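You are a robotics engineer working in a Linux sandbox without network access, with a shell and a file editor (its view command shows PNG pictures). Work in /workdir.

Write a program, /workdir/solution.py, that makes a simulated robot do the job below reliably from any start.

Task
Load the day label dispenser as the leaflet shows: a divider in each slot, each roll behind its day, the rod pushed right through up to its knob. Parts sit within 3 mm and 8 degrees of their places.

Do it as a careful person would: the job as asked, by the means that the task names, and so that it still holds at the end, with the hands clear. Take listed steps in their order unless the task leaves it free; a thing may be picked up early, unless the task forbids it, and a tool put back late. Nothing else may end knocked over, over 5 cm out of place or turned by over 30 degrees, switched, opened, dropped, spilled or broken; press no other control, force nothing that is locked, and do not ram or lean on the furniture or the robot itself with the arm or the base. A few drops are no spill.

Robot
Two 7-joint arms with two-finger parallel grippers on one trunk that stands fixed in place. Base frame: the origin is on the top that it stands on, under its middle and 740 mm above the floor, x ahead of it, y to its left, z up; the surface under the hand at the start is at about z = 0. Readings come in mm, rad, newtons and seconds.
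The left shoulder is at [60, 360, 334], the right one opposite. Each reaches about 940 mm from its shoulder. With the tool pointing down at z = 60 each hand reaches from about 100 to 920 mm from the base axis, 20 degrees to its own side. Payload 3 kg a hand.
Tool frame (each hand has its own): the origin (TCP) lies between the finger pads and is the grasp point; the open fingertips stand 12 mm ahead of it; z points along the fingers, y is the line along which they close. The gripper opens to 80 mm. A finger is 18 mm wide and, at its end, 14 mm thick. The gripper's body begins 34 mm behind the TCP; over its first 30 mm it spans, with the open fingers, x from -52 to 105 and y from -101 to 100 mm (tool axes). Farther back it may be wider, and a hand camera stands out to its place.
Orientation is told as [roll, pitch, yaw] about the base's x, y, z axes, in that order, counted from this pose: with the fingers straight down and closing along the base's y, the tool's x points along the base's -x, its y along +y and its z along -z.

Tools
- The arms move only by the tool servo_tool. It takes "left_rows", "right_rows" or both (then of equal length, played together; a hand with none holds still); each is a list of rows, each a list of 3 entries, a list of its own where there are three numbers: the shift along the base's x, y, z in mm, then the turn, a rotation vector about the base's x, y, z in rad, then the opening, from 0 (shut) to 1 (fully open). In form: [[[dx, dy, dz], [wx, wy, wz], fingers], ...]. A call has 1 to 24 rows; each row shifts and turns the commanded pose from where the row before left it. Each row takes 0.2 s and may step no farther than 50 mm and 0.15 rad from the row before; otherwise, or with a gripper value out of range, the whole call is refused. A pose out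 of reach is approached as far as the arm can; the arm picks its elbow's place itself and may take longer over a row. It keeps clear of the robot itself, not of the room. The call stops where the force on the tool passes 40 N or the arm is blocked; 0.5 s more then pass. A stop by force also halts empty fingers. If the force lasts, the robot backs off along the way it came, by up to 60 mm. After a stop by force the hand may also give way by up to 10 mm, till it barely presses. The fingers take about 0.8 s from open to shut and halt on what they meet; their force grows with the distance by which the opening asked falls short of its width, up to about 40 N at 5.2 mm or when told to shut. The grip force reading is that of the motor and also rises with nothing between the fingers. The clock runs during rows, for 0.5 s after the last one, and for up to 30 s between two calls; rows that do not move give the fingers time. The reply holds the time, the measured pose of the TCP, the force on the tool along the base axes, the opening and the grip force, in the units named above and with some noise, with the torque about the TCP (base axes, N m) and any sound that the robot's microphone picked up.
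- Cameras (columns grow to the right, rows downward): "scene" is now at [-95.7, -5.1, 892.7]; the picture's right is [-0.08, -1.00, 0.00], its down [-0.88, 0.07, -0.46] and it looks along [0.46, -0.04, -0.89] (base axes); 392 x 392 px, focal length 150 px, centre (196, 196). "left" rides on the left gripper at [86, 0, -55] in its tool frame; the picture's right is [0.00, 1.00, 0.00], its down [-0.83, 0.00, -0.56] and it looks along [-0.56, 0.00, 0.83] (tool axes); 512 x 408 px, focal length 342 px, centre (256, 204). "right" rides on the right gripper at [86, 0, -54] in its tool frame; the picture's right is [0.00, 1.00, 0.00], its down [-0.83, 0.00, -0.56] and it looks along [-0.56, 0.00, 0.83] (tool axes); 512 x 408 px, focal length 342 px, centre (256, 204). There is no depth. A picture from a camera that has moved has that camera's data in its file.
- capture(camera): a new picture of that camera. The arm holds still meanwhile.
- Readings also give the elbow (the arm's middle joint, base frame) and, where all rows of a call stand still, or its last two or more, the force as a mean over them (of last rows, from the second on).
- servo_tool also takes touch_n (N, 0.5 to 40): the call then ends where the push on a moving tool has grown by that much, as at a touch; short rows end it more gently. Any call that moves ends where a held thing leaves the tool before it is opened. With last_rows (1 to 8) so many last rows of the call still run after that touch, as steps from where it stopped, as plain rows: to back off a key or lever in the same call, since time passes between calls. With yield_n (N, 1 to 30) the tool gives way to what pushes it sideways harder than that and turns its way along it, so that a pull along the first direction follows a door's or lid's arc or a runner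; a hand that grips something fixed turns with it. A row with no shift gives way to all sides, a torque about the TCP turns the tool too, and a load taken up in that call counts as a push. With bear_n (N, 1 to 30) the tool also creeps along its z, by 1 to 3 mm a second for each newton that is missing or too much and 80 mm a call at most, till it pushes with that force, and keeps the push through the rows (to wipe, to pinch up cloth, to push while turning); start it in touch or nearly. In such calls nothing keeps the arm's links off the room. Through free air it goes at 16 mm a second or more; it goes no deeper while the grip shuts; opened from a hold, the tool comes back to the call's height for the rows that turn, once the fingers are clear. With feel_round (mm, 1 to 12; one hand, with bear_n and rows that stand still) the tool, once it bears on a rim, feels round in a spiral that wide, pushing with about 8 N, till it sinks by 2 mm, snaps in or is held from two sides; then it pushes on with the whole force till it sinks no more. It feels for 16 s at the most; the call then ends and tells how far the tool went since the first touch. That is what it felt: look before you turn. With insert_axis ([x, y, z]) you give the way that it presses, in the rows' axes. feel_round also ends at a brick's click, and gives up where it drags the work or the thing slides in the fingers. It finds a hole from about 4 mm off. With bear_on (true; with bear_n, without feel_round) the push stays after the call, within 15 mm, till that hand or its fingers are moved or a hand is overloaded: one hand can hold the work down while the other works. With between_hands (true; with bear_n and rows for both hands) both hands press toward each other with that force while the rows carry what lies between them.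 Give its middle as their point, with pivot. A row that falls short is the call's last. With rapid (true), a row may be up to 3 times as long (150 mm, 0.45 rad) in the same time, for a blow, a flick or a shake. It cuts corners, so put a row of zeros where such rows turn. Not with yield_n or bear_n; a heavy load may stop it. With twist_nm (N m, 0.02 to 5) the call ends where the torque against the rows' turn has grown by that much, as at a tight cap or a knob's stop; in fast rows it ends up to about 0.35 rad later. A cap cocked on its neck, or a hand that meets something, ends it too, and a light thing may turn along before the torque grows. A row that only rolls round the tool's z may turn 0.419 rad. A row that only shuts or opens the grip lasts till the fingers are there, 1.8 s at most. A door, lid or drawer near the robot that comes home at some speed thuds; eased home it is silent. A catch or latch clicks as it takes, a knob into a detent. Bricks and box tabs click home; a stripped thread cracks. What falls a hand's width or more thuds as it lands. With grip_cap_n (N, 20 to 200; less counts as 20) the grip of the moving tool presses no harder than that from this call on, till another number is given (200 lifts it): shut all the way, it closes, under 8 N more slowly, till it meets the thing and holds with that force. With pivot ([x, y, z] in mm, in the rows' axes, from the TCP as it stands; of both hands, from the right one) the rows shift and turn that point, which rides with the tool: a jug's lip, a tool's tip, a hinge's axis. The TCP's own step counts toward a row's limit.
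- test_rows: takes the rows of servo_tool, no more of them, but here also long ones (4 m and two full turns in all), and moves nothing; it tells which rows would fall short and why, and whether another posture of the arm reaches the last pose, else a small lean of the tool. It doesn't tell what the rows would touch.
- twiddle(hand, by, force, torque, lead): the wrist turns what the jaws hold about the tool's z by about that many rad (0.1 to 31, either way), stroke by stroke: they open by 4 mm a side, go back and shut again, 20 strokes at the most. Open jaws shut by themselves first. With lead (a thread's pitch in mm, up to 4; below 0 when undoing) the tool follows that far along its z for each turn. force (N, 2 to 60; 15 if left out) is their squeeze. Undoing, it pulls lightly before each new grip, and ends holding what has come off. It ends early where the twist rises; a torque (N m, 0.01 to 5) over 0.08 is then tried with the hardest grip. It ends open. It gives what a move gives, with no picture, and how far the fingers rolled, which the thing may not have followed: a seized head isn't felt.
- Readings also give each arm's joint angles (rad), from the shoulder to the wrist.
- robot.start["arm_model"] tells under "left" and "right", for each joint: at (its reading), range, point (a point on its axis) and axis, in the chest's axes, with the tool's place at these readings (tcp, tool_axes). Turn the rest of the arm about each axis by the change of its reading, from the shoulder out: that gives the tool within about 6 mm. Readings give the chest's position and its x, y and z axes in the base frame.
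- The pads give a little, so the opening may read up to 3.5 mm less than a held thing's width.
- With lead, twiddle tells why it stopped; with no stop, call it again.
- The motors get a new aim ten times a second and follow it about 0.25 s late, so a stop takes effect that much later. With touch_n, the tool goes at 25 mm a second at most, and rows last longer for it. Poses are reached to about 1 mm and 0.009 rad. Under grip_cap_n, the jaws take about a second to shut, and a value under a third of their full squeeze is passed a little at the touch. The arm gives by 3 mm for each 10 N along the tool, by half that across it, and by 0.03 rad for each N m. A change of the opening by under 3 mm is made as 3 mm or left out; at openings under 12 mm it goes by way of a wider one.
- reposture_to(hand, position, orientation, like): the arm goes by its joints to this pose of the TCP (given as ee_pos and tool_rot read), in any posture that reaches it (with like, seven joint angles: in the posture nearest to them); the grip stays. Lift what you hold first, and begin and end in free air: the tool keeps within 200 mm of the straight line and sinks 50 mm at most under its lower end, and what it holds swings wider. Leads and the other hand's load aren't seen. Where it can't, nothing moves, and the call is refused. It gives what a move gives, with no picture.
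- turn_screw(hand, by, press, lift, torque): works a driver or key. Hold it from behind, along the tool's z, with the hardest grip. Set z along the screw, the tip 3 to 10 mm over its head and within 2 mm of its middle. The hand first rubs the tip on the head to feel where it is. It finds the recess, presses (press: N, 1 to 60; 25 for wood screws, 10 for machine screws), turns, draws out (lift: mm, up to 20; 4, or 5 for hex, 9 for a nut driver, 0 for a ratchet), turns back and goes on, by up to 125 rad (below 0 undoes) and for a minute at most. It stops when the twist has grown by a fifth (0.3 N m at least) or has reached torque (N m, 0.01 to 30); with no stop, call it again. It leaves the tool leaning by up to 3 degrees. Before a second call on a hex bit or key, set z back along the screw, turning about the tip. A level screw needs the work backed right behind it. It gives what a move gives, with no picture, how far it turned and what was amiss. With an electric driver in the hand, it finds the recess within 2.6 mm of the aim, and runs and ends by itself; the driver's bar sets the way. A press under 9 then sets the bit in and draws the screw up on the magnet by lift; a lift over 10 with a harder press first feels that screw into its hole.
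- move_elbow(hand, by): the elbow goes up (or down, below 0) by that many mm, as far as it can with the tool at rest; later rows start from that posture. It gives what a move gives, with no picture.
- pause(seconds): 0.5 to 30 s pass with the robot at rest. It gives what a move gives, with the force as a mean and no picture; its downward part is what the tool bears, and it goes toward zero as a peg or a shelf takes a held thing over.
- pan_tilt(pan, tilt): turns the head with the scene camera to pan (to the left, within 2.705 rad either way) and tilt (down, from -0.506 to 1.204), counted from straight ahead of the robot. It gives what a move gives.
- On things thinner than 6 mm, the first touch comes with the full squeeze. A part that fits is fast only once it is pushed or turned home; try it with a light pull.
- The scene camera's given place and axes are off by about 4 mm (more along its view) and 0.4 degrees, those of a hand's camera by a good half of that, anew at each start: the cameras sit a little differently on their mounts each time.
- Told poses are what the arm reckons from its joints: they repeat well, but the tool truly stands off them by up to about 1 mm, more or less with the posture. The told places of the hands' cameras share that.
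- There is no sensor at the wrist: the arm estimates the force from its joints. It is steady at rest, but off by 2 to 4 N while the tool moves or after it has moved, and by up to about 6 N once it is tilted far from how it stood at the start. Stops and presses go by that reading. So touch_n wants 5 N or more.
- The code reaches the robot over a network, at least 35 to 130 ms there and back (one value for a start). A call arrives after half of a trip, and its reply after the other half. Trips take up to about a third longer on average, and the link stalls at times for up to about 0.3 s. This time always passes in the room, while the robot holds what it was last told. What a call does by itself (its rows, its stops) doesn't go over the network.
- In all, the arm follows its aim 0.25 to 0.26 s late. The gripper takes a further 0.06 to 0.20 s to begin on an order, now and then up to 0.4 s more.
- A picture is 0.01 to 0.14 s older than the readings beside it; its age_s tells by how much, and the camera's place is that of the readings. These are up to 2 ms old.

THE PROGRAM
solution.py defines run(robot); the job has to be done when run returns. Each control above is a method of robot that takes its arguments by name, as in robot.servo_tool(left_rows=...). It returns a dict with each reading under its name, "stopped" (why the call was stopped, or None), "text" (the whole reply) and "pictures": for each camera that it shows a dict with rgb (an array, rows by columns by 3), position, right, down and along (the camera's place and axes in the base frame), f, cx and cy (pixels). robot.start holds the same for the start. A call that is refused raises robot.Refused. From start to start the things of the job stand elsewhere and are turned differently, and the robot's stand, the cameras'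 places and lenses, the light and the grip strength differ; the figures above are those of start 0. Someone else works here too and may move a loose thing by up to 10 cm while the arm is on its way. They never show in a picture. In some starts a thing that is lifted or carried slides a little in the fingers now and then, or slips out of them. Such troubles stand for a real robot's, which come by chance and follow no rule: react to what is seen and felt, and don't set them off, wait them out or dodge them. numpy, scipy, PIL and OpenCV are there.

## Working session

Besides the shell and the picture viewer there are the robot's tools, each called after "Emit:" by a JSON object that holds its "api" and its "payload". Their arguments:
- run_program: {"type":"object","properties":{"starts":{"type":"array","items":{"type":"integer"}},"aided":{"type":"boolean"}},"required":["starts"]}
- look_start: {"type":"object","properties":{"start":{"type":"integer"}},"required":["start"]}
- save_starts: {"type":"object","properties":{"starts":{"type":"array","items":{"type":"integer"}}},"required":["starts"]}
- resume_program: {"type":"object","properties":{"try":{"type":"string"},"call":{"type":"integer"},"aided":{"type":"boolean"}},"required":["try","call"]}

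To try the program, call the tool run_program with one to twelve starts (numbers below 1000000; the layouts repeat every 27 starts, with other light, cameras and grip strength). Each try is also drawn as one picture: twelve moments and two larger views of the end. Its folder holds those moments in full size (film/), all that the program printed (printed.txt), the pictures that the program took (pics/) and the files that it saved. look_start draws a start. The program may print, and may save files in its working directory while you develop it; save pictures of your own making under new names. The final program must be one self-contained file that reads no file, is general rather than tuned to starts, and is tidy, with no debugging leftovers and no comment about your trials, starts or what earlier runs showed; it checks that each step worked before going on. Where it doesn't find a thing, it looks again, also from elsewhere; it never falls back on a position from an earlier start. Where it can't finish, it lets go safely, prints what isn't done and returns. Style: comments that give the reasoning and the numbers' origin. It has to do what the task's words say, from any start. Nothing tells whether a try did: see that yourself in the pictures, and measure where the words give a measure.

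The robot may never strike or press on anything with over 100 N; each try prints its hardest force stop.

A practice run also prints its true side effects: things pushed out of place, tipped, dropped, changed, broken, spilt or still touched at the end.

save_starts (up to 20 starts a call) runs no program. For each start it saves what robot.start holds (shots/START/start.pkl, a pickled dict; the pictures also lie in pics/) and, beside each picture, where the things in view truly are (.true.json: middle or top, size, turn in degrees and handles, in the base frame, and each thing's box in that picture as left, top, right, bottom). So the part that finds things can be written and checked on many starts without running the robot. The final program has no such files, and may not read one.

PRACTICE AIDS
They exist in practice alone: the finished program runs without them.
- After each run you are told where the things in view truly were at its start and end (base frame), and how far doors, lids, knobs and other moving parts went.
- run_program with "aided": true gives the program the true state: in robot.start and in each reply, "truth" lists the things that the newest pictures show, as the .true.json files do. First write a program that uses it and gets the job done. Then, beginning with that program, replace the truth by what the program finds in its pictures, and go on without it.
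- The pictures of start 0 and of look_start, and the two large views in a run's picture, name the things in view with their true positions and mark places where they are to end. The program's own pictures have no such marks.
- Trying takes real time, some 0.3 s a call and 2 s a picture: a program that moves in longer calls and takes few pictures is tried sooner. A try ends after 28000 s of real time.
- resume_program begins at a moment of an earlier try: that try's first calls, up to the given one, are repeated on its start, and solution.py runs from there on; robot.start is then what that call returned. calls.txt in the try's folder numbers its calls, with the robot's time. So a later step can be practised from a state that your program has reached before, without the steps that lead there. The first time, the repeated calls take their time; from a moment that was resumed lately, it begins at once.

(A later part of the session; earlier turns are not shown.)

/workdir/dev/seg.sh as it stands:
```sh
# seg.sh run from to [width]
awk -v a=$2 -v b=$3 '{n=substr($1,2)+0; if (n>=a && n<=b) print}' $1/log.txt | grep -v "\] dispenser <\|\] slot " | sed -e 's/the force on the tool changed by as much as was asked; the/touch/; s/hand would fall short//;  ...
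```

View /workdir/runs/040_start10/film.png

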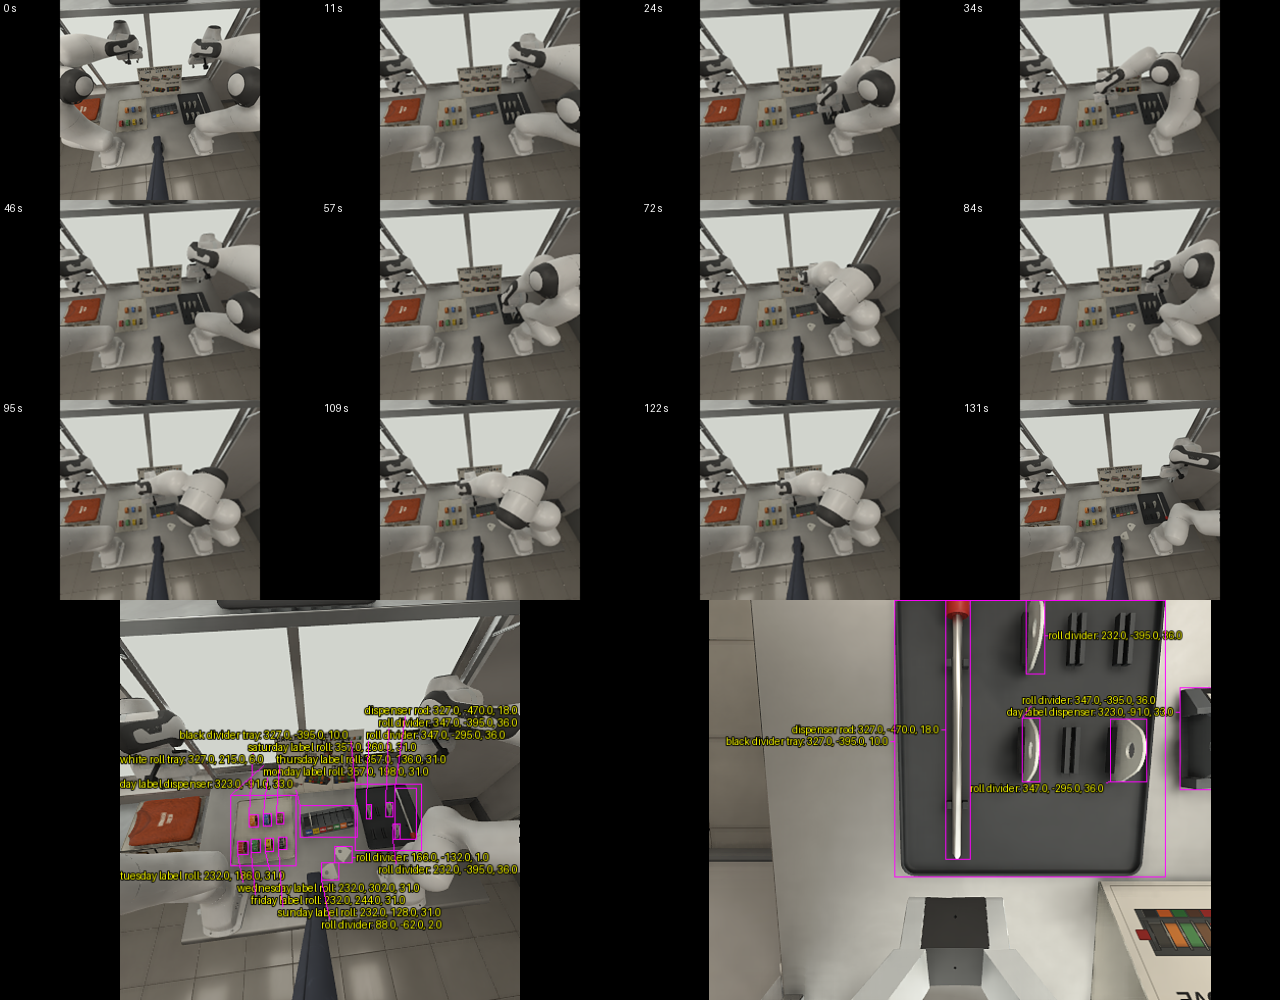

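```bash
cd /workdir; grep -n "TROUBLE\|INJ" runs/040_start11/log.txt | cut -c1-80 | head -12; sh dev/seg.sh runs/040_start11 225 345 | head -60
```

```text
33:[83 99s] INJECTED DROP at [ 353.  -214.9  144.1]
34:[84 100s] TROUBLE the part slipped out of the fingers
47:[112 131s] INJECTED DROP at [379.7  32.8  94.4]
48:[113 132s] TROUBLE the part slipped out of the fingers
61:[142 162s] INJECTED DROP at [375.   -0.6  79.5]
97:[195 219s] TROUBLE the divider doesn't go into its slot
102:[207 235s] INJECTED DROP at [372.5  -1.5  74.4]
117:[267 303s] TROUBLE the fingers missed the part
138:[347 402s] TROUBLE the divider has to be laid elsewhere first
141:[354 420s] TROUBLE the right hand didn't get where it was sent
142:[356 422s] TROUBLE the right hand didn't get where it was sent
143:[357 423s] TROUBLE the right hand didn't get where it was sent
[235 266s] test left : row 5, 6, 7, 8, 9 (row 5: the arm would meet the robot's body; short by 42.0 mm and 0.0 rad; no clear posture reaches the 
[236 266s] test left : row 5, 6, 7, 8 (row 5: joint 4 at its end (1 is at the shoulder); short by 8.0 mm and 0.0 rad; no clear posture reaches th
[237 266s] test left : row 4, 5, 6, 7, 8, 9 (row 4: the arm would meet the robot's body; short by 32.0 mm and 0.017 rad; no clear posture reaches
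[238 266s] test left : row 3, 4, 5, 6, 7, 8, 9 (row 3: the arm would meet the robot's body; short by 6.0 mm and 0.0 rad; no clear posture reaches
[246 272s] inspect divider <[282.14 190.64 47.22] [ 103.43 -23.48 -129.17]> 0.53
[251 278s] inspect divider None 0.00
[261 288s] inspect divider <[388.1 -63.18 75.15] [ 4.71 -9.69 83. ]> 0.59
[262 288s] take right faces <[387.32 -65.08 86.97] [ 107.83 -122.98 23.93]> 20.78
[264 300s] felt 1.53
[267 303s] TROUBLE the fingers missed the part
[286 322s] test left : row 5, 6, 7, 8, 9 (row 5: the arm would meet the robot's body; short by 7.0 mm and 0.0 rad; no clear posture reaches the l
[287 322s] test left : row 7, 8, 9 (row 7: the arm would meet the robot's body; short by 56.0 mm and 0.035 rad; no clear posture reaches the last
[288 322s] test left : row 5, 6, 7, 8, 9 (row 5: the arm would meet the robot's body; short by 56.0 mm and 0.07 rad; no clear posture reaches the
[289 322s] test left : row 4, 5, 6, 7, 8, 9 (row 4: the arm would meet the robot's body; short by 20.0 mm and 0.035 rad; no clear posture reaches
[294 326s] inspect divider None 0.00
[312 348s] inspect divider <[323.18 -82.34 19.14] [ 59.1 -57.8 65.16]> 0.63
[321 358s] inspect divider <[397.02 -26.68 75.03] [-31.84 28.51 77.4 ]> 0.28
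[326 363s] inspect divider <[ 366.02 -211.32 36.23] [ 0.46 62.94 167.61]> 0.85
[332 373s] inspect divider <[ 366.94 -210.23 36.3 ] [-40.96 0.53 -0.72]> 0.85
[333 373s] test left : row 5, 6, 7, 8, 9, 10, 11, 12 (row 5: the arm would meet the other arm; short by 2.0 mm and 0.175 rad; no clear posture re [ 373.8 -244.2 159. ] [ 63.1 56. 452.9] [-1.
[334 373s] test left : row 7, 8, 9, 10, 11 (row 7: the arm would meet the other arm; short by 1.0 mm and 0.14 rad; another posture of the arm rea [ 373.8 -244.2 159. ] [ 63.1 56. 452.9] [-1.
[340 385s] inspect divider <[ 366.04 -211.45 36.5 ] [ 0.26 62.75 167.73]> 0.82
[341 385s] take right odd <[ 365.7 -235.86 20.63] [-99.09 -97.64 -45.31]> 7.55
[343 396s] ! ['stopped in row 12 (right hand): touch'] [-1.5, 1.3, 1.6] [366.5, -236.2, 25.4]
[344 397s] ! ['stopped in row 1 (right hand): touch '] [-0.8, 1.5, 2.6] [366.6, -236.4, 25.4]
[344 397s] felt 4.89
```

```bash
cd /workdir; wc -l dev/p*.py; cat dev/p2_hand.py
```

```text
    7 dev/p0_doc.py
  517 dev/p1_vision.py
  198 dev/p2_hand.py
  731 dev/p3_job.py
   80 dev/p9_debug.py
   13 dev/pk.py
 1546 total


# ---------------------------------------------------------------- moving
DOWN = np.diag([-1.0, 1.0, -1.0])  # the tool's axes with the fingers straight down
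OPEN = 80.0
LEAN = 0.55  # leaning out this far, a hand reaches close to its shoulder and its camera looks straight down
TRAVEL = 145.0  # from this height a carried part passes 20 over a seated roll, the highest thing on the counter


class Trouble(Exception):
    """A step went wrong; it is worth looking again and starting the step over."""


class Slipped(Trouble):
    pass


class Bumped(Trouble):
    pass


def tool(p, pitch=0.0, yaw=0.0, roll=0.0):
    return Pose(p, turn(Z * yaw) @ turn(Y * pitch) @ turn(X * roll) @ DOWN)


def spin_between(a, b):
    return Rotation.from_matrix(b.R @ a.R.T).as_rotvec()


def skin(corners):
    """Points some 5 mm apart on the surface of a convex body."""
    spans = [np.linspace(low, high, int((high - low) / 5) + 2) for low, high in zip(corners.min(0), corners.max(0))]
    points = np.stack(np.meshgrid(*spans), -1).reshape(-1, 3)
    planes = ConvexHull(corners).equations
    outside = (points @ planes[:, :3].T + planes[:, 3]).max(1)
    return np.r_[corners, points[(outside < 0.1) & (outside > -4)]]


def clearance(pose, opening, points):
    """How many mm a hand at this pose stays clear of the points and of the counter with its trays."""
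    # Boxes in the tool's frame, each from one corner to the other: palm, body, camera and wrist; then the fingers.
    body = [((-20, -101, -50), (20, 101, -34)), ((-32, -101, -105), (32, 101, -50)),
            ((32, -22, -88), (110, 22, -45)), ((-52, -52, -200), (52, 52, -105))]
    fingers = [((-9, side * opening / 2, back), (9, side * (opening / 2 + thickness), front)) for side in (-1, 1)
               for thickness, back, front in ((14, -8, 12), (21, -20, -8), (27, -34, -20))]
    boxes = np.array(body + fingers)
    centres, halves = boxes.mean(1), np.abs(boxes[:, 1] - boxes[:, 0]) / 2
    gaps = (np.abs(pose.inverse()(points)[:, None] - centres) - halves).max(2)
    heights = pose(centres)[:, 2] - halves @ np.abs(pose.R[2])
    # The body has to stay over the trays' rims; the fingertips may come down on the counter, as they go by feel.
    return min(gaps.min(initial=np.inf), heights[:len(body)].min() - 20, heights[len(body):].min() + 8)


class Hand:
    def __init__(self, robot, name, readings):
        self.robot, self.name, self.readings = robot, name, readings
        self.side = 1 if name == "left" else -1
        self.shoulder = np.array([60.0, 360.0 * self.side, 334.0])
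        self.aim, self.opening = self.pose, OPEN
        view = View(robot.start["pictures"][name])
        self.lens = self.pose.inverse() @ view.told
        self.mount = find_mount(view, self.lens)
        self.held = None  # the held part's pose in the tool's frame
        self.grip, self.held_width = None, 0.0

    @property
    def pose(self):
        rotation = Rotation.from_euler("xyz", self.readings[self.name + "_tool_rot"]).as_matrix()
        return Pose(self.readings[self.name + "_ee_pos"], rotation @ DOWN)

    @property
    def width(self):
        return self.readings[self.name + "_gripper_width"]

    def rows(self, poses):
        return {self.name + "_rows": [[(b.p - a.p).tolist(), spin_between(a, b).tolist(), self.opening / OPEN]
                                      for a, b in zip([self.aim] + list(poses), poses)]}

    def heading(self, pose):
        """The pose as place, lean (a rotation vector) and yaw. The yaw is counted within the wrist's range,
        whose middle lies 45 degrees inward of the direction in which the arm points."""
        axis = np.cross(-Z, pose.R[:, 2])
        lean = unit(axis) * np.arctan2(np.linalg.norm(axis), -pose.R[2, 2])
        centre = np.arctan2(*(pose.p - self.shoulder)[1::-1]) - self.side * np.pi / 4
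        yaw = centre + (Pose(R=turn(-lean) @ pose.R).yaw - centre + np.pi) % (2 * np.pi) - np.pi
        return np.r_[pose.p, lean, yaw]

    def path(self, poses, step, angle):
        """Steps of at most step mm and angle rad through the poses, turning the way round that the wrist can."""
        path, start = [], self.heading(self.aim)
        for pose in poses:
            change = self.heading(pose) - start
            if abs(change[6]) > 5.8:  # more than the wrist's whole range: a small turn across the count's seam
                change[6] -= np.sign(change[6]) * 2 * np.pi
            count = int(max(np.linalg.norm(change[:3]) / step, (np.linalg.norm(change[3:6]) + abs(change[6])) / angle)) + 1
            for mark in start + np.arange(1, count + 1)[:, None] / count * change:
                path.append(Pose(mark[:3], turn(mark[3:6]) @ turn(Z * mark[6]) @ DOWN))
            start = mark
        return path

    def reaches(self, *poses):
        """Only the ends of rows are tested, so the way is cut into as many as one call takes."""
        paths = (self.path(poses, step, step / 200) for step in (60, 90, 130, 200, 400, 4000))
        try:
            rows = self.rows(next(path for path in paths if len(path) <= 24))
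            return "every row is in reach" in self.robot.test_rows(**rows)["text"]
        except self.robot.Refused:
            return False

    def play(self, poses, step, **limits):
        """Moves through the poses in rows of at most step mm. Tells whether it got to the last."""
        path = self.path(poses, step, 0.14)
        for first in range(0, len(path), 24):
            part = path[first:first + 24]
            self.readings.update(self.robot.servo_tool(**self.rows(part), **limits))
            stopped = self.readings["stopped"] or ""
            # A row that is out of reach ends the call without a word, so the pose has to tell.
            arrived = (not stopped and np.linalg.norm(self.pose.p - part[-1].p) < 5
                       and np.linalg.norm(spin_between(self.pose, part[-1])) < 0.06)
            self.aim = part[-1] if arrived else self.pose
            if self.held is not None and ("left the tool" in stopped or self.width < self.held_width / 2):
                self.held = None
                raise Slipped("the part slipped out of the fingers")
            if not arrived:
                return False
        return True

    def go(self, *poses, step=45.0, rest=0):
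        """A move through free air; rest adds rows that stand still, in which the arm settles."""
        way = [self.aim] + self.path(poses, step, 0.14)
        if self.play(poses + poses[-1:] * rest, step):
            return
        if not self.readings["stopped"]:
            raise Trouble(f"the {self.name} hand didn't get where it was sent")
        # Only the way it came is known to be free.
        passed = np.argmin([np.linalg.norm(pose.p - self.aim.p) for pose in way])
        self.play(way[:passed][:-4:-1], step)
        raise Bumped(f"the {self.name} hand ran into something")

    def feel(self, pose, force=10.0, slack=2.0, tries=5):
        """Moves gently until it touches. Gives the distance that is left.

        The force reading jumps by some newtons as the arm starts and stops,
        so a touch counts only once a second try gets no farther.
        """
        left = np.inf
        for _ in range(tries):
            arrived = self.play((pose,), 5.0, touch_n=force)
            before, left = left, np.linalg.norm(self.pose.p - pose.p)
            if arrived or left < slack or before - left < 1.0:
                break
        return left

    def open(self, opening):
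        self.held, self.opening = None, opening
        self.play((self.aim,), 1.0)

    def grasp(self, part, thickness):
        """Shuts the fingers on a part and checks by their opening that they have it."""
        self.open(0.0)
        if not max(thickness - 3.5, 1.2) < self.width < thickness + 2:  # the pads give by up to 3.5
            return False
        self.held, self.held_width = self.pose.inverse() @ part, self.width
        return True

    def holding_at(self, part):
        """The tool pose that puts the held part at this pose."""
        return part @ self.held.inverse()

    def above(self, pose, z=TRAVEL):
        """The pose raised to a height, and moved outward if the wrist would come within 295 of the shoulder's axis."""
        outward = (pose((0, 0, -210)) - self.shoulder) * (1, 1, 0)
        return pose.shifted(Z * max(z - pose.p[2], 0) + unit(outward) * np.clip(295 - np.linalg.norm(outward), 0, 50))

    def rise(self, z=TRAVEL):
        if self.aim.p[2] < z - 5:
            self.go(self.aim.shifted(Z * min(z - self.aim.p[2], 40)), self.above(self.aim, z), step=30)

    def eye_at(self, place, pitch=LEAN, yaw=0.0, roll=0.0):
        """The tool pose that puts the camera at this place."""
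        return tool(place, pitch, yaw, roll) @ Pose(-self.lens.p)

    def eye_on(self, target, distance, pitch=LEAN, yaw=0.0, roll=0.0):
        """The tool pose from which the target shows in the middle of what the fingers leave free."""
        sight = tool(target, pitch, yaw, roll).R @ self.lens.R @ unit(np.array([0, -0.15, 1]))
        return self.eye_at(target - distance * sight, pitch, yaw, roll)

    def look(self):
        view = View(self.robot.capture(camera=self.name)["pictures"][self.name], self.mount or Pose())
        view.tool = view.told @ self.lens.inverse()
        return view

    def look_from(self, *poses):
        self.go(*poses, rest=1)
        view = self.look()
        if np.linalg.norm(view.tool.p - self.aim.p) > 2:  # more than the arm's lag: the count of rows is off
            self.aim = view.tool
        return view
```

```bash
cd /workdir; sed -n 1,420p dev/p3_job.py
```

```text
# ---------------------------------------------------------------- grips
class Grip:
    """A way to hold a part: the tool's pose in the part's frame, the width held and the opening to come with."""

    def __init__(self, kind, pose, width, opening, cost):
        self.kind, self.pose, self.width, self.opening, self.cost = kind, pose, width, opening, cost


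END_ON = np.c_[-Z, X, -Y]  # the fingers along a part's axis, the camera on the side of its foot

# By its faces a divider is held between hole and top, and a roll on the wall between core and rim.
# By its tread a roll can be set right down in its bay. A part that lies flat can only be taken
# end-on, and the other hand then takes it over by its faces.
DIVIDER_GRIPS = [Grip("faces", tool((0, 0, 12), LEAN), 3, 16, 0), Grip("faces", tool((0, 0, 12), 0.3), 3, 16, 0),
                 Grip("faces", tool((0, 0, 12), 0.0), 3, 16, 1),
                 *(Grip("end-on", Pose((0, 8, -28), END_ON @ turn(Y * lean)), 2 * DIVIDER_HALF, OPEN, 4 + 3 * abs(lean))
                   for lean in (0.0, 0.3, -0.3))]
# A fallen divider that offers none of these is taken any way round, only to be laid where there is room.
ODD_GRIPS = [*(Grip("odd", Pose((0, 8, z), turn(Y * spin) @ END_ON @ turn(Y * lean)), width, OPEN, 10 + 3 * abs(lean))
               for spin, z, width in ((np.pi, -28, 66), (np.pi / 2, -9, 64), (-np.pi / 2, -9, 64))
               for lean in (0.0, 0.3, -0.3)),
             *(Grip("odd", Pose((0, 0, -9), turn(Y * spin)) @ tool((0, 0, 20)), 3, 16, 10)
               for spin in np.arange(1, 12) * np.pi / 6)]
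ROLL_GRIPS = [Grip("faces", tool((0, 0, 24)), 2 * ROLL_HALF, 42, 0),
              Grip("tread", tool((0, 0, 5), 0.0, np.pi / 2), 2 * ROLL_RADIUS, 68, 1.5),
              Grip("tread", tool((0, 0, 0), 0.35, np.pi / 2) @ Pose((0, 0, -6)), 2 * ROLL_RADIUS, 68, 2.5),
              *(Grip("end-on", Pose((0, 9, 0), END_ON @ turn(Y * lean)), 2 * ROLL_RADIUS, 68, 4 + 3 * lean)
                for lean in (0.0, 0.3))]
SPARE_PLACE = np.array([-125.0, 0, 0])  # in front of the dispenser, where the counter is free and both hands reach
ROD_GAP = 18.0  # between the rod's tip and the wall while it is lined up


def grips_on(part, pose, odd):
    """(grip, the part's pose as that grip has it) for all grips from above, the handiest first."""
    if part.spins > 1:
        top = unit(Z + 0.001 * X - pose.R[:, 1] * (pose.R[:, 1] @ (Z + 0.001 * X)))
        pose = Pose(pose.p, np.c_[np.cross(pose.R[:, 1], top), pose.R[:, 1], top])
    turned = [pose @ Pose(R=turn(Y * spin)) for spin in np.arange(part.spins) * 2 * np.pi / part.spins]
    options = [(grip, alike) for grip in (ROLL_GRIPS if part.spins > 1 else DIVIDER_GRIPS + ODD_GRIPS * odd)
               for alike in turned + [each @ FLIP for each in turned] if (alike @ grip.pose).R[2, 2] < -0.55]
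    usual = tool((0, 0, 0), LEAN)
    return sorted(options, key=lambda o: o[0].cost + np.linalg.norm(spin_between(o[1] @ o[0].pose, usual)))


def way_out(pose):
    """The steepest way up on which open fingers slide past what is between them."""
    closing = pose.R[:, 1]
    return unit(Z - closing * closing[2])


# ---------------------------------------------------------------- the job
class Job:
    def __init__(self, robot):
        readings = dict(robot.start)
        self.robot = robot
        self.hands = self.left, self.right = [Hand(robot, name, readings) for name in ("left", "right")]
        self.hand = self.right  # the one that is at work
        self.dispenser, self.leaflet = None, skin(LEAFLET)
        self.divider, self.rolls = Divider(), [Roll(day) for day in range(7)]
        self.slots, self.bays, self.rod_home = [False] * 6, [False] * 7, False
        self.in_doubt = False  # something went wrong, so a part may be anywhere
        self.failed_grips = []

    # ---- getting about and finding the dispenser

    def other(self, hand):
        return self.left if hand is self.right else self.right

    def park(self, hand):
        place = tool((400, 470 * hand.side, 300), 0.45)
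        if np.linalg.norm(hand.aim.p - place.p) > 5:
            hand.rise(150)
            hand.go(place)

    def use(self, hand):
        """Makes room for this hand. If its fingers didn't show well at the start, it calibrates its camera now."""
        self.park(self.other(hand))
        self.hand = hand
        for x in (320, 260, 390):
            if hand.mount is None:
                hand.open(OPEN)
                hand.mount = find_mount(hand.look_from(hand.eye_at((x, (x - 200) * hand.side, 430), 0.45)), hand.lens)
        if hand.mount is None:
            raise Trouble(f"the {hand.name} camera could not be calibrated")
        return hand

    def survey(self, ys):
        """Pictures from high up, each of about 340 x 640 of the counter: its middle strip, the near, the far, and again."""
        for x, z, pitch, aside in ((320, 430, 0.45, 0), (300, 400, 0.75, 60), (400, 400, 0.35, -60), (280, 380, 0.4, -90)):
            for y in ys:
                hand = self.hand
                if hand.held is None and abs(y) > 150:
                    hand = self.use(self.left if y > 0 else self.right)
                hand.rise(150)
                place = hand.eye_at((x, y + aside, z), pitch)
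                if hand.reaches(place):
                    yield hand.look_from(place)

    def seek_dispenser(self):
        for view in self.survey((-60, 140, -140)):
            found = find_dispenser(view)
            if found is not None:
                self.dispenser = upright(found.p * (1, 1, 0), found.yaw)
                return
        raise Trouble("the dispenser is nowhere to be seen")

    def sight_dispenser(self, view):
        """Measures the dispenser anew. Its height is left free, which takes up what is wrong in the arm's own pose."""
        pose, share = fit([view], label_shape, self.dispenser, (5, 5, 5, 0, 0, 0.1))
        if share < 0.7:
            pose = find_dispenser(view)
        if pose is not None:
            self.dispenser = view.dispenser = pose
        log("dispenser", pose, share)
        return pose is not None

    def hover(self, hand, place):
        """Brings the hand to place(), which hangs on where the dispenser is, and gives a picture from there."""
        for _ in range(4):
            view = hand.look_from(place())
            if not self.sight_dispenser(view):
                self.seek_dispenser()
            elif np.linalg.norm(place().p - hand.aim.p) < 10:
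                return view
        raise Trouble("the dispenser doesn't stay in sight")

    def look_down(self, y):
        """A close picture of the dispenser from over this place on the rod's line."""
        hand = self.hand
        return self.hover(hand, lambda: hand.eye_at(self.dispenser((-8, y, 215)), LEAN, self.dispenser.yaw))

    def align(self, views):
        """Makes pictures agree on where the dispenser is, which takes out the arm's own errors between them."""
        for view in views:
            view.camera = self.dispenser @ view.dispenser.inverse() @ view.camera
            view.dispenser = self.dispenser
        return views

    def slot(self, k):
        return self.dispenser @ Pose((0, (2.5 - k) * PITCH, DIVIDER_SEAT))

    def bay(self, day):
        return self.dispenser @ Pose((0, (3 - day) * PITCH, ROLL_SEAT))

    def on_dispenser(self, point):
        return (np.abs(self.dispenser.inverse()(point)[:2] - (-9, 0)) < (58, 135)).all()

    def loaded(self):
        """(part, pose) of all that is in its place."""
        return ([(self.divider, self.slot(k)) for k in range(6) if self.slots[k]]
                + [(roll, self.bay(roll.day)) for roll in self.rolls if self.bays[roll.day]])

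    # ---- taking dividers and rolls

    def obstacles(self, loose=()):
        """Points on all that a hand could hit: the leaflet, the dispenser, its load and the given loose parts."""
        return np.concatenate([self.leaflet] + [self.dispenser(skin(piece)) for piece in DISPENSER]
                              + [pose(skin(part.corners)) for part, pose in self.loaded() + list(loose)])

    def neighbours(self, views, part, place):
        """(part, pose) of the loose dividers and rolls in the views, but for the given part at its place."""
        found = []
        for other in [self.divider] * (not all(self.slots)) + [roll for roll in self.rolls if not self.bays[roll.day]]:
            seen = [(miss, pose) for view in views for miss, pose, _ in other.find(view)
                    if miss < 2.5 and not self.on_dispenser(pose.p)
                    and np.linalg.norm(view.at_height(view.project(pose.p), place[2]) - place) > 20]
            seen.sort(key=lambda match: match[0])
            # There is one roll of each day; a second match is a shadow or a holder.
            found += [(other, pose) for _, pose in (seen if other is self.divider else seen[:other is not part])]
        return found

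    def has_failed(self, at, turned=0.22):
        return any(np.linalg.norm(at.p - failed.p) < 15 and np.linalg.norm(spin_between(at, failed)) < turned
                   for _, failed in self.failed_grips)

    def inspect(self, hand, part, near):
        """The pose of the part near a point (None if there is none), and the two close pictures that tell it."""
        hand.rise()
        # Two views in line with a tray's rim could both take it for a fallen divider's edge.
        aside = np.array([20 * self.in_doubt, 45, 0])
        for pitch in (LEAN, 0.9, 0.25, 0.0):
            eyes = [hand.eye_on(np.r_[near[:2], 30], 205, pitch).shifted(side * aside) for side in (1, -1)]
            if all(clearance(eye, OPEN, self.leaflet) > 15 for eye in eyes) and hand.reaches(*eyes):
                views = [hand.look_from(eye) for eye in eyes]
                pose, share = part.measure(views, near)
                log("inspect", part.name, pose, share)
                # The dispenser hides up to a third of a part that is in it.
                found = (pose and -8 < pose(part.corners)[:, 2].min() < 80
                         and share > (0.5 if self.on_dispenser(pose.p) else 0.58))
                return pose if found else None, views
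        return None, []

    def fetch(self, part, home):
        """Finds a part that isn't in its place yet and takes it. home is how far left of the dispenser its tray is."""
        def is_loaded(point):
            return any(other is part and np.linalg.norm((pose.p - point)[:2]) < 12 for other, pose in self.loaded())

        dismissed, awkward = [], []
        zones = (0, home, -home) if self.in_doubt else (home, 0, -home)
        for count, view in enumerate(self.survey([self.dispenser.p[1] + zone for zone in zones])):
            # At first only clear matches count, and only those seen from above, where neighbours don't overlap.
            most, aside = (3.0, 150) if count < len(zones) else (4.5, 400)
            seen = [(miss, pose) for miss, pose, _ in part.find(view)
                    if miss < most and abs(pose.p[1] - view.camera.p[1]) < aside and pose.p[0] < LEAFLET[0, 0]]
            # What has fallen on the dispenser is in the way, and what stands is in the way of what lies.
            seen.sort(key=lambda match: match[0] - 10 * (self.in_doubt and self.on_dispenser(match[1].p))
                      + 5 * (part is self.divider and match[1].R[2, 2] < 0.5))
            for _, guess in seen:
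                if is_loaded(guess.p) or any(np.linalg.norm(guess.p - place) < 15 for place in dismissed):
                    continue
                first = self.left if guess.p[1] > self.dispenser.p[1] + 130 else self.right
                first = self.hand if abs(guess.p[1] - self.dispenser.p[1]) < 130 else first
                dismissed.append(guess.p)
                for hand, odd in ((first, False), (self.other(first), True), (first, True)):
                    pose, close = self.inspect(self.use(hand), part, guess.p)
                    if pose is None or is_loaded(pose.p):
                        break
                    obstacles = self.obstacles(self.neighbours([view] + close, part, pose.p))
                    if self.take(hand, part, pose, obstacles, odd):
                        return
                else:
                    awkward.append(pose)
            if awkward and (self.on_dispenser(awkward[0].p) or count >= len(zones) - 1):
                raise Trouble(f"no hand can get at the {part.name}")
        raise Trouble(f"the {part.name} is nowhere to be seen")

    def take(self, hand, part, pose, obstacles, odd):
        """Grips the part in the handiest way that is clear and in reach, and lifts it. False if there is no such way."""
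        obstacles = obstacles[np.linalg.norm(obstacles - pose.p, axis=1) < 200]
        failures = [kind for kind, at in self.failed_grips if np.linalg.norm(at.p - pose.p) < 40]
        for low, high in ((3, np.inf), (-1, 3)):  # a tight way is still worth a try, as the hand goes by feel
            for grip, alike in sorted(grips_on(part, pose, odd), key=lambda option: failures.count(option[0].kind)):
                at = alike @ grip.pose
                out = way_out(at)
                gap = min(clearance(at.shifted(out * back), grip.opening, obstacles) for back in (0, 15, 35))
                # Among fallen parts the hand goes by feel from higher up.
                approach = [hand.above(at.shifted(out * 55)), at.shifted(out * 55)] + [at.shifted(out * 32)] * (not self.in_doubt)
                if low < gap <= high and not self.has_failed(at) and hand.reaches(*approach, at):
                    log("take", hand.name, grip.kind, at, gap)
                    self.pick_up(hand, grip, alike, approach, 3 if grip.kind in ("faces", "tread") else 7.5)
                    hand.go(at.shifted(out * 20), step=8)  # slowly out of its holder
                    hand.go(*approach[1::-1], step=30)
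                    if grip.kind == "end-on":
                        self.hand_over(hand, part)
                    elif grip.kind == "odd":
                        raise Trouble("the divider has to be laid elsewhere first")
                    return True
        return False

    def pick_up(self, hand, grip, pose, approach, slack):
        """slack is how far short the fingers may come down on something and still be deep enough."""
        at = pose @ grip.pose
        self.failed_grips.append((grip.kind, at))  # until it has worked
        hand.grip, hand.opening = grip, grip.opening
        hand.go(*approach, step=30)
        left = hand.feel(at)
        log("felt", left)
        if left > slack or not hand.grasp(pose, grip.width):
            hand.open(grip.opening)
            hand.go(*approach[::-1], step=30)
            raise Trouble("the fingers missed the part")
        self.failed_grips.pop()

    def sight_held(self, hand, view, shape, spread):
        """Measures how the part sits in the fingers."""
        part, share = fit([view], shape, view.tool @ hand.held, spread, (8, 5, 3, 2, 2), rows=np.inf)
        log("held", (view.tool @ hand.held).inverse() @ part, share)
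        if share > 0.5:
            hand.held = view.tool.inverse() @ part

    def hand_over(self, giver, part):
        """Passes a part that is held end-on to the other hand. They meet as a V, at right angles to each other."""
        taker = self.other(giver)
        grip = DIVIDER_GRIPS[0] if part is self.divider else ROLL_GRIPS[0]
        giver.rise(175)
        view = giver.look_from(tool((360, 0, 175), -np.pi / 4, -giver.side * np.pi / 2))
        self.sight_held(giver, view, part.shape, (1, 2, 4, 0.05, 0.02 * (part.spins == 1), 0.02))
        pose = view.tool @ giver.held
        pose = pose if pose.R[0, 0] > 0 else pose @ FLIP  # the taker's camera toward the robot
        taker.open(OPEN)
        view = taker.look_from((pose @ grip.pose).shifted(pose.R[:, 2] * 60))
        seen, share = fit([view], part.shape, pose, (2, 3, 0, 0.03, 0, 0.03), (8, 5, 3, 2, 2), rows=np.inf)
        log("hand over", pose.inverse() @ seen, share)
        pose = seen if share > 0.4 else pose
        at = pose @ grip.pose
        taker.opening = grip.width + 14
        taker.go(at.shifted(pose.R[:, 2] * 30), step=10)
        if taker.feel(at) > 3 or not taker.grasp(pose, grip.width):
            taker.open(grip.opening)
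            taker.go(at.shifted(pose.R[:, 2] * 100))
            self.park(taker)
            raise Trouble("the other hand missed the part")
        taker.grip, self.hand = grip, taker
        giver.open(OPEN)
        giver.go(giver.aim @ Pose((0, 0, -60)), step=20)
        self.use(taker)

    # ---- dividers

    def insert_divider(self, hand, k):
        depth = SLOT_RIM + DIVIDER_FOOT - DIVIDER_SEAT

        def at(lift, back=0.0, aside=0.0, tip=0.0):
            """The tool pose with the divider's lower front corner this far from its seat, tipped about that corner."""
            corner = np.array([-DIVIDER_HALF, 0, -DIVIDER_FOOT])
            return hand.holding_at(self.slot(k) @ Pose(corner + (back, aside, lift), turn(-Y * tip)) @ Pose(-corner))

        def aim_from(lift):
            self.sight_held(hand, self.hover(hand, lambda: at(lift)), divider_shape, (2, 2, 0, 0, 0, 0.02))

        aim_from(depth + 60)  # its foot passes 20 over the end wall and the other dividers
        for attempt, aside in enumerate((0, 0, 0.9, -0.9, 0, 1.8, -1.8)):
            hand.go(at(depth + 20), step=20)
            if attempt:
                aim_from(depth + 20)
                # Corner first: it finds the slot with room to spare, and the slot's end then lines the divider up.
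                hand.go(at(depth + 9, 2.5, aside, 0.14))
                if hand.feel(at(depth - 6, 2.5, aside, 0.14)) > 3:
                    continue
                hand.play([at(depth - 6, -1.2, aside, tip) for tip in (0.14, 0.07, 0.0)], 2.0)
            left = hand.feel(at(-1.5, -0.3 * bool(attempt), aside), slack=3)
            log("divider in", k, attempt, left)
            if left < depth - 6:  # well past the rim; it stops short by as much as it has slid down in the fingers
                hand.open(16)
                hand.go(hand.aim.shifted(Z * 30), step=15)
                return
            # The camera sees it edge-on and can't tell such a slide, but the touch on the rim does.
            if left > depth + 5:
                hand.held = hand.held @ Pose(-Z * (left - depth - 2))
        raise Trouble("the divider doesn't go into its slot")

    def regrip_divider(self, hand):
        """Stands the held divider on the counter, which squares it, and grips it afresh. It can't fall meanwhile."""
        pose = self.dispenser @ Pose(SPARE_PLACE + Z * DIVIDER_FOOT)
        at = pose @ hand.grip.pose
        hand.go(hand.above(at), at.shifted(Z * 30), step=30)
        hand.feel(at.shifted(-Z * 2), 6)
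        hand.open(12)
        hand.go(at, step=5)
        if not hand.grasp(pose, hand.grip.width):
            raise Trouble("the fingers missed the divider")
        hand.rise()

    def check_slots(self, slots):
        """Notes which of these slots hold a divider. Seen from both sides, its lean can't pass for its height."""
        first, last = ((2.5 - k) * PITCH for k in (slots[0], slots[-1]))
        ys = np.linspace(min(first + 70, 140), max(last - 70, -110), 2 + len(slots) // 3)
        views = self.align([self.look_down(y) for y in ys])
        for k in slots:
            near = [view for view, y in zip(views, ys) if abs(y - (2.5 - k) * PITCH) < 110]
            pose, share = fit(near, seated_divider_shape, self.slot(k), (2, 1, 4, 0.03, 0.03, 0), (6, 4, 3, 2))
            off = self.slot(k).inverse() @ pose
            log("slot", k, off, share)
            # Light against the dark dispenser, its top blurs outward and reads 1.5 high.
            self.slots[k] = share > 0.45 and np.linalg.norm(off.p - 1.5 * Z) < 2.0

    def load_divider(self):
        """Fills the first empty slot."""
        if self.hand.held is not None:
            self.regrip_divider(self.hand)
        elif self.in_doubt:
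            self.check_slots([k for k in range(6) if not self.slots[k]])
        if not all(self.slots):
            if self.hand.held is None:
                self.fetch(self.divider, -260)
            k = self.slots.index(False)
            self.insert_divider(self.hand, k)
            self.check_slots([k])
            if not self.slots[k]:
                raise Trouble("the divider doesn't sit in its slot")

    # ---- rolls

    def insert_roll(self, hand, roll):
        by_faces = hand.grip.kind == "faces"
        side = FLIP if not by_faces and hand is self.left else Pose()  # across the bay, the camera is outward

        def at(lift):
            return hand.holding_at(self.bay(roll.day) @ Pose(Z * lift, turn(Y * pitch)) @ side)

        # It stood on a flat when it was taken. Set down on one again, it stays where it is put.
        for pitch in np.arange(3) * 2 * np.pi / ROLL_FLATS if by_faces else (0.0, 0.12):
            if hand.reaches(at(72), at(10)):
                break
        view = self.hover(hand, lambda: at(72))  # it passes 20 over the other rolls
        self.sight_held(hand, view, roll.shape, (2, 2, 5, 0, 0, 0) if by_faces else (1, 3, 4, 0.05, 0, 0))
        hand.go(at(56))
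        # On its faces the fingers are wider than the bay, so they stop just over the dividers and it drops the rest.
        low = at(0).shifted(Z * (86.5 + self.dispenser.p[2] - at(0).p[2])) if by_faces else at(0)
        left = hand.feel(low)
        log("roll in", roll.day, pitch, left)
        if left > (10 if by_faces else 20):
            raise Trouble("the roll doesn't go into its bay")
        hand.open(hand.grip.width + 8)
        hand.go(hand.aim.shifted(Z * (20 if by_faces else 45)), step=15)

    def check_bay(self, roll):
        """Notes whether the roll is in its bay, and gives its pose in the bay's frame."""
        view = self.look_down((3 - roll.day) * PITCH)
        pose, share = fit([view], roll.shape, self.bay(roll.day), (3, 3, 0, 0, 0, 0.1), (6, 3, 2))
        off = self.bay(roll.day).inverse() @ pose
        tread = cv2.convexHull(view.project(pose(roll.corners * (1, 0.8, 1))).astype(np.float32))[:, 0]
        self.bays[roll.day] = share > 0.4 and np.linalg.norm(off.p) < 5 and roll.fills(view, tread)
        back = tread_middle(view, self.bay(roll.day))
        log("bay", roll.day, off, share, back, self.bays[roll.day])
        off.p[0] = off.p[0] if back is None else back
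        return off

    def centre_roll(self, roll, off):
        """A roll has some 2.5 of play each way. Pushed, it would roll back, so it is lifted by its tread and moved."""
        def at(shift):
            return self.bay(roll.day) @ Pose(shift) @ tool((0, 0, 5), 0.0, -hand.side * np.pi / 2)

        for hand in (self.hand, self.other(self.hand)):
            if self.use(hand).reaches(at(Z * 70), at(Z * 0)):
                break
        lies = off.p * (1, 1, 0)
        hand.opening = 66
```

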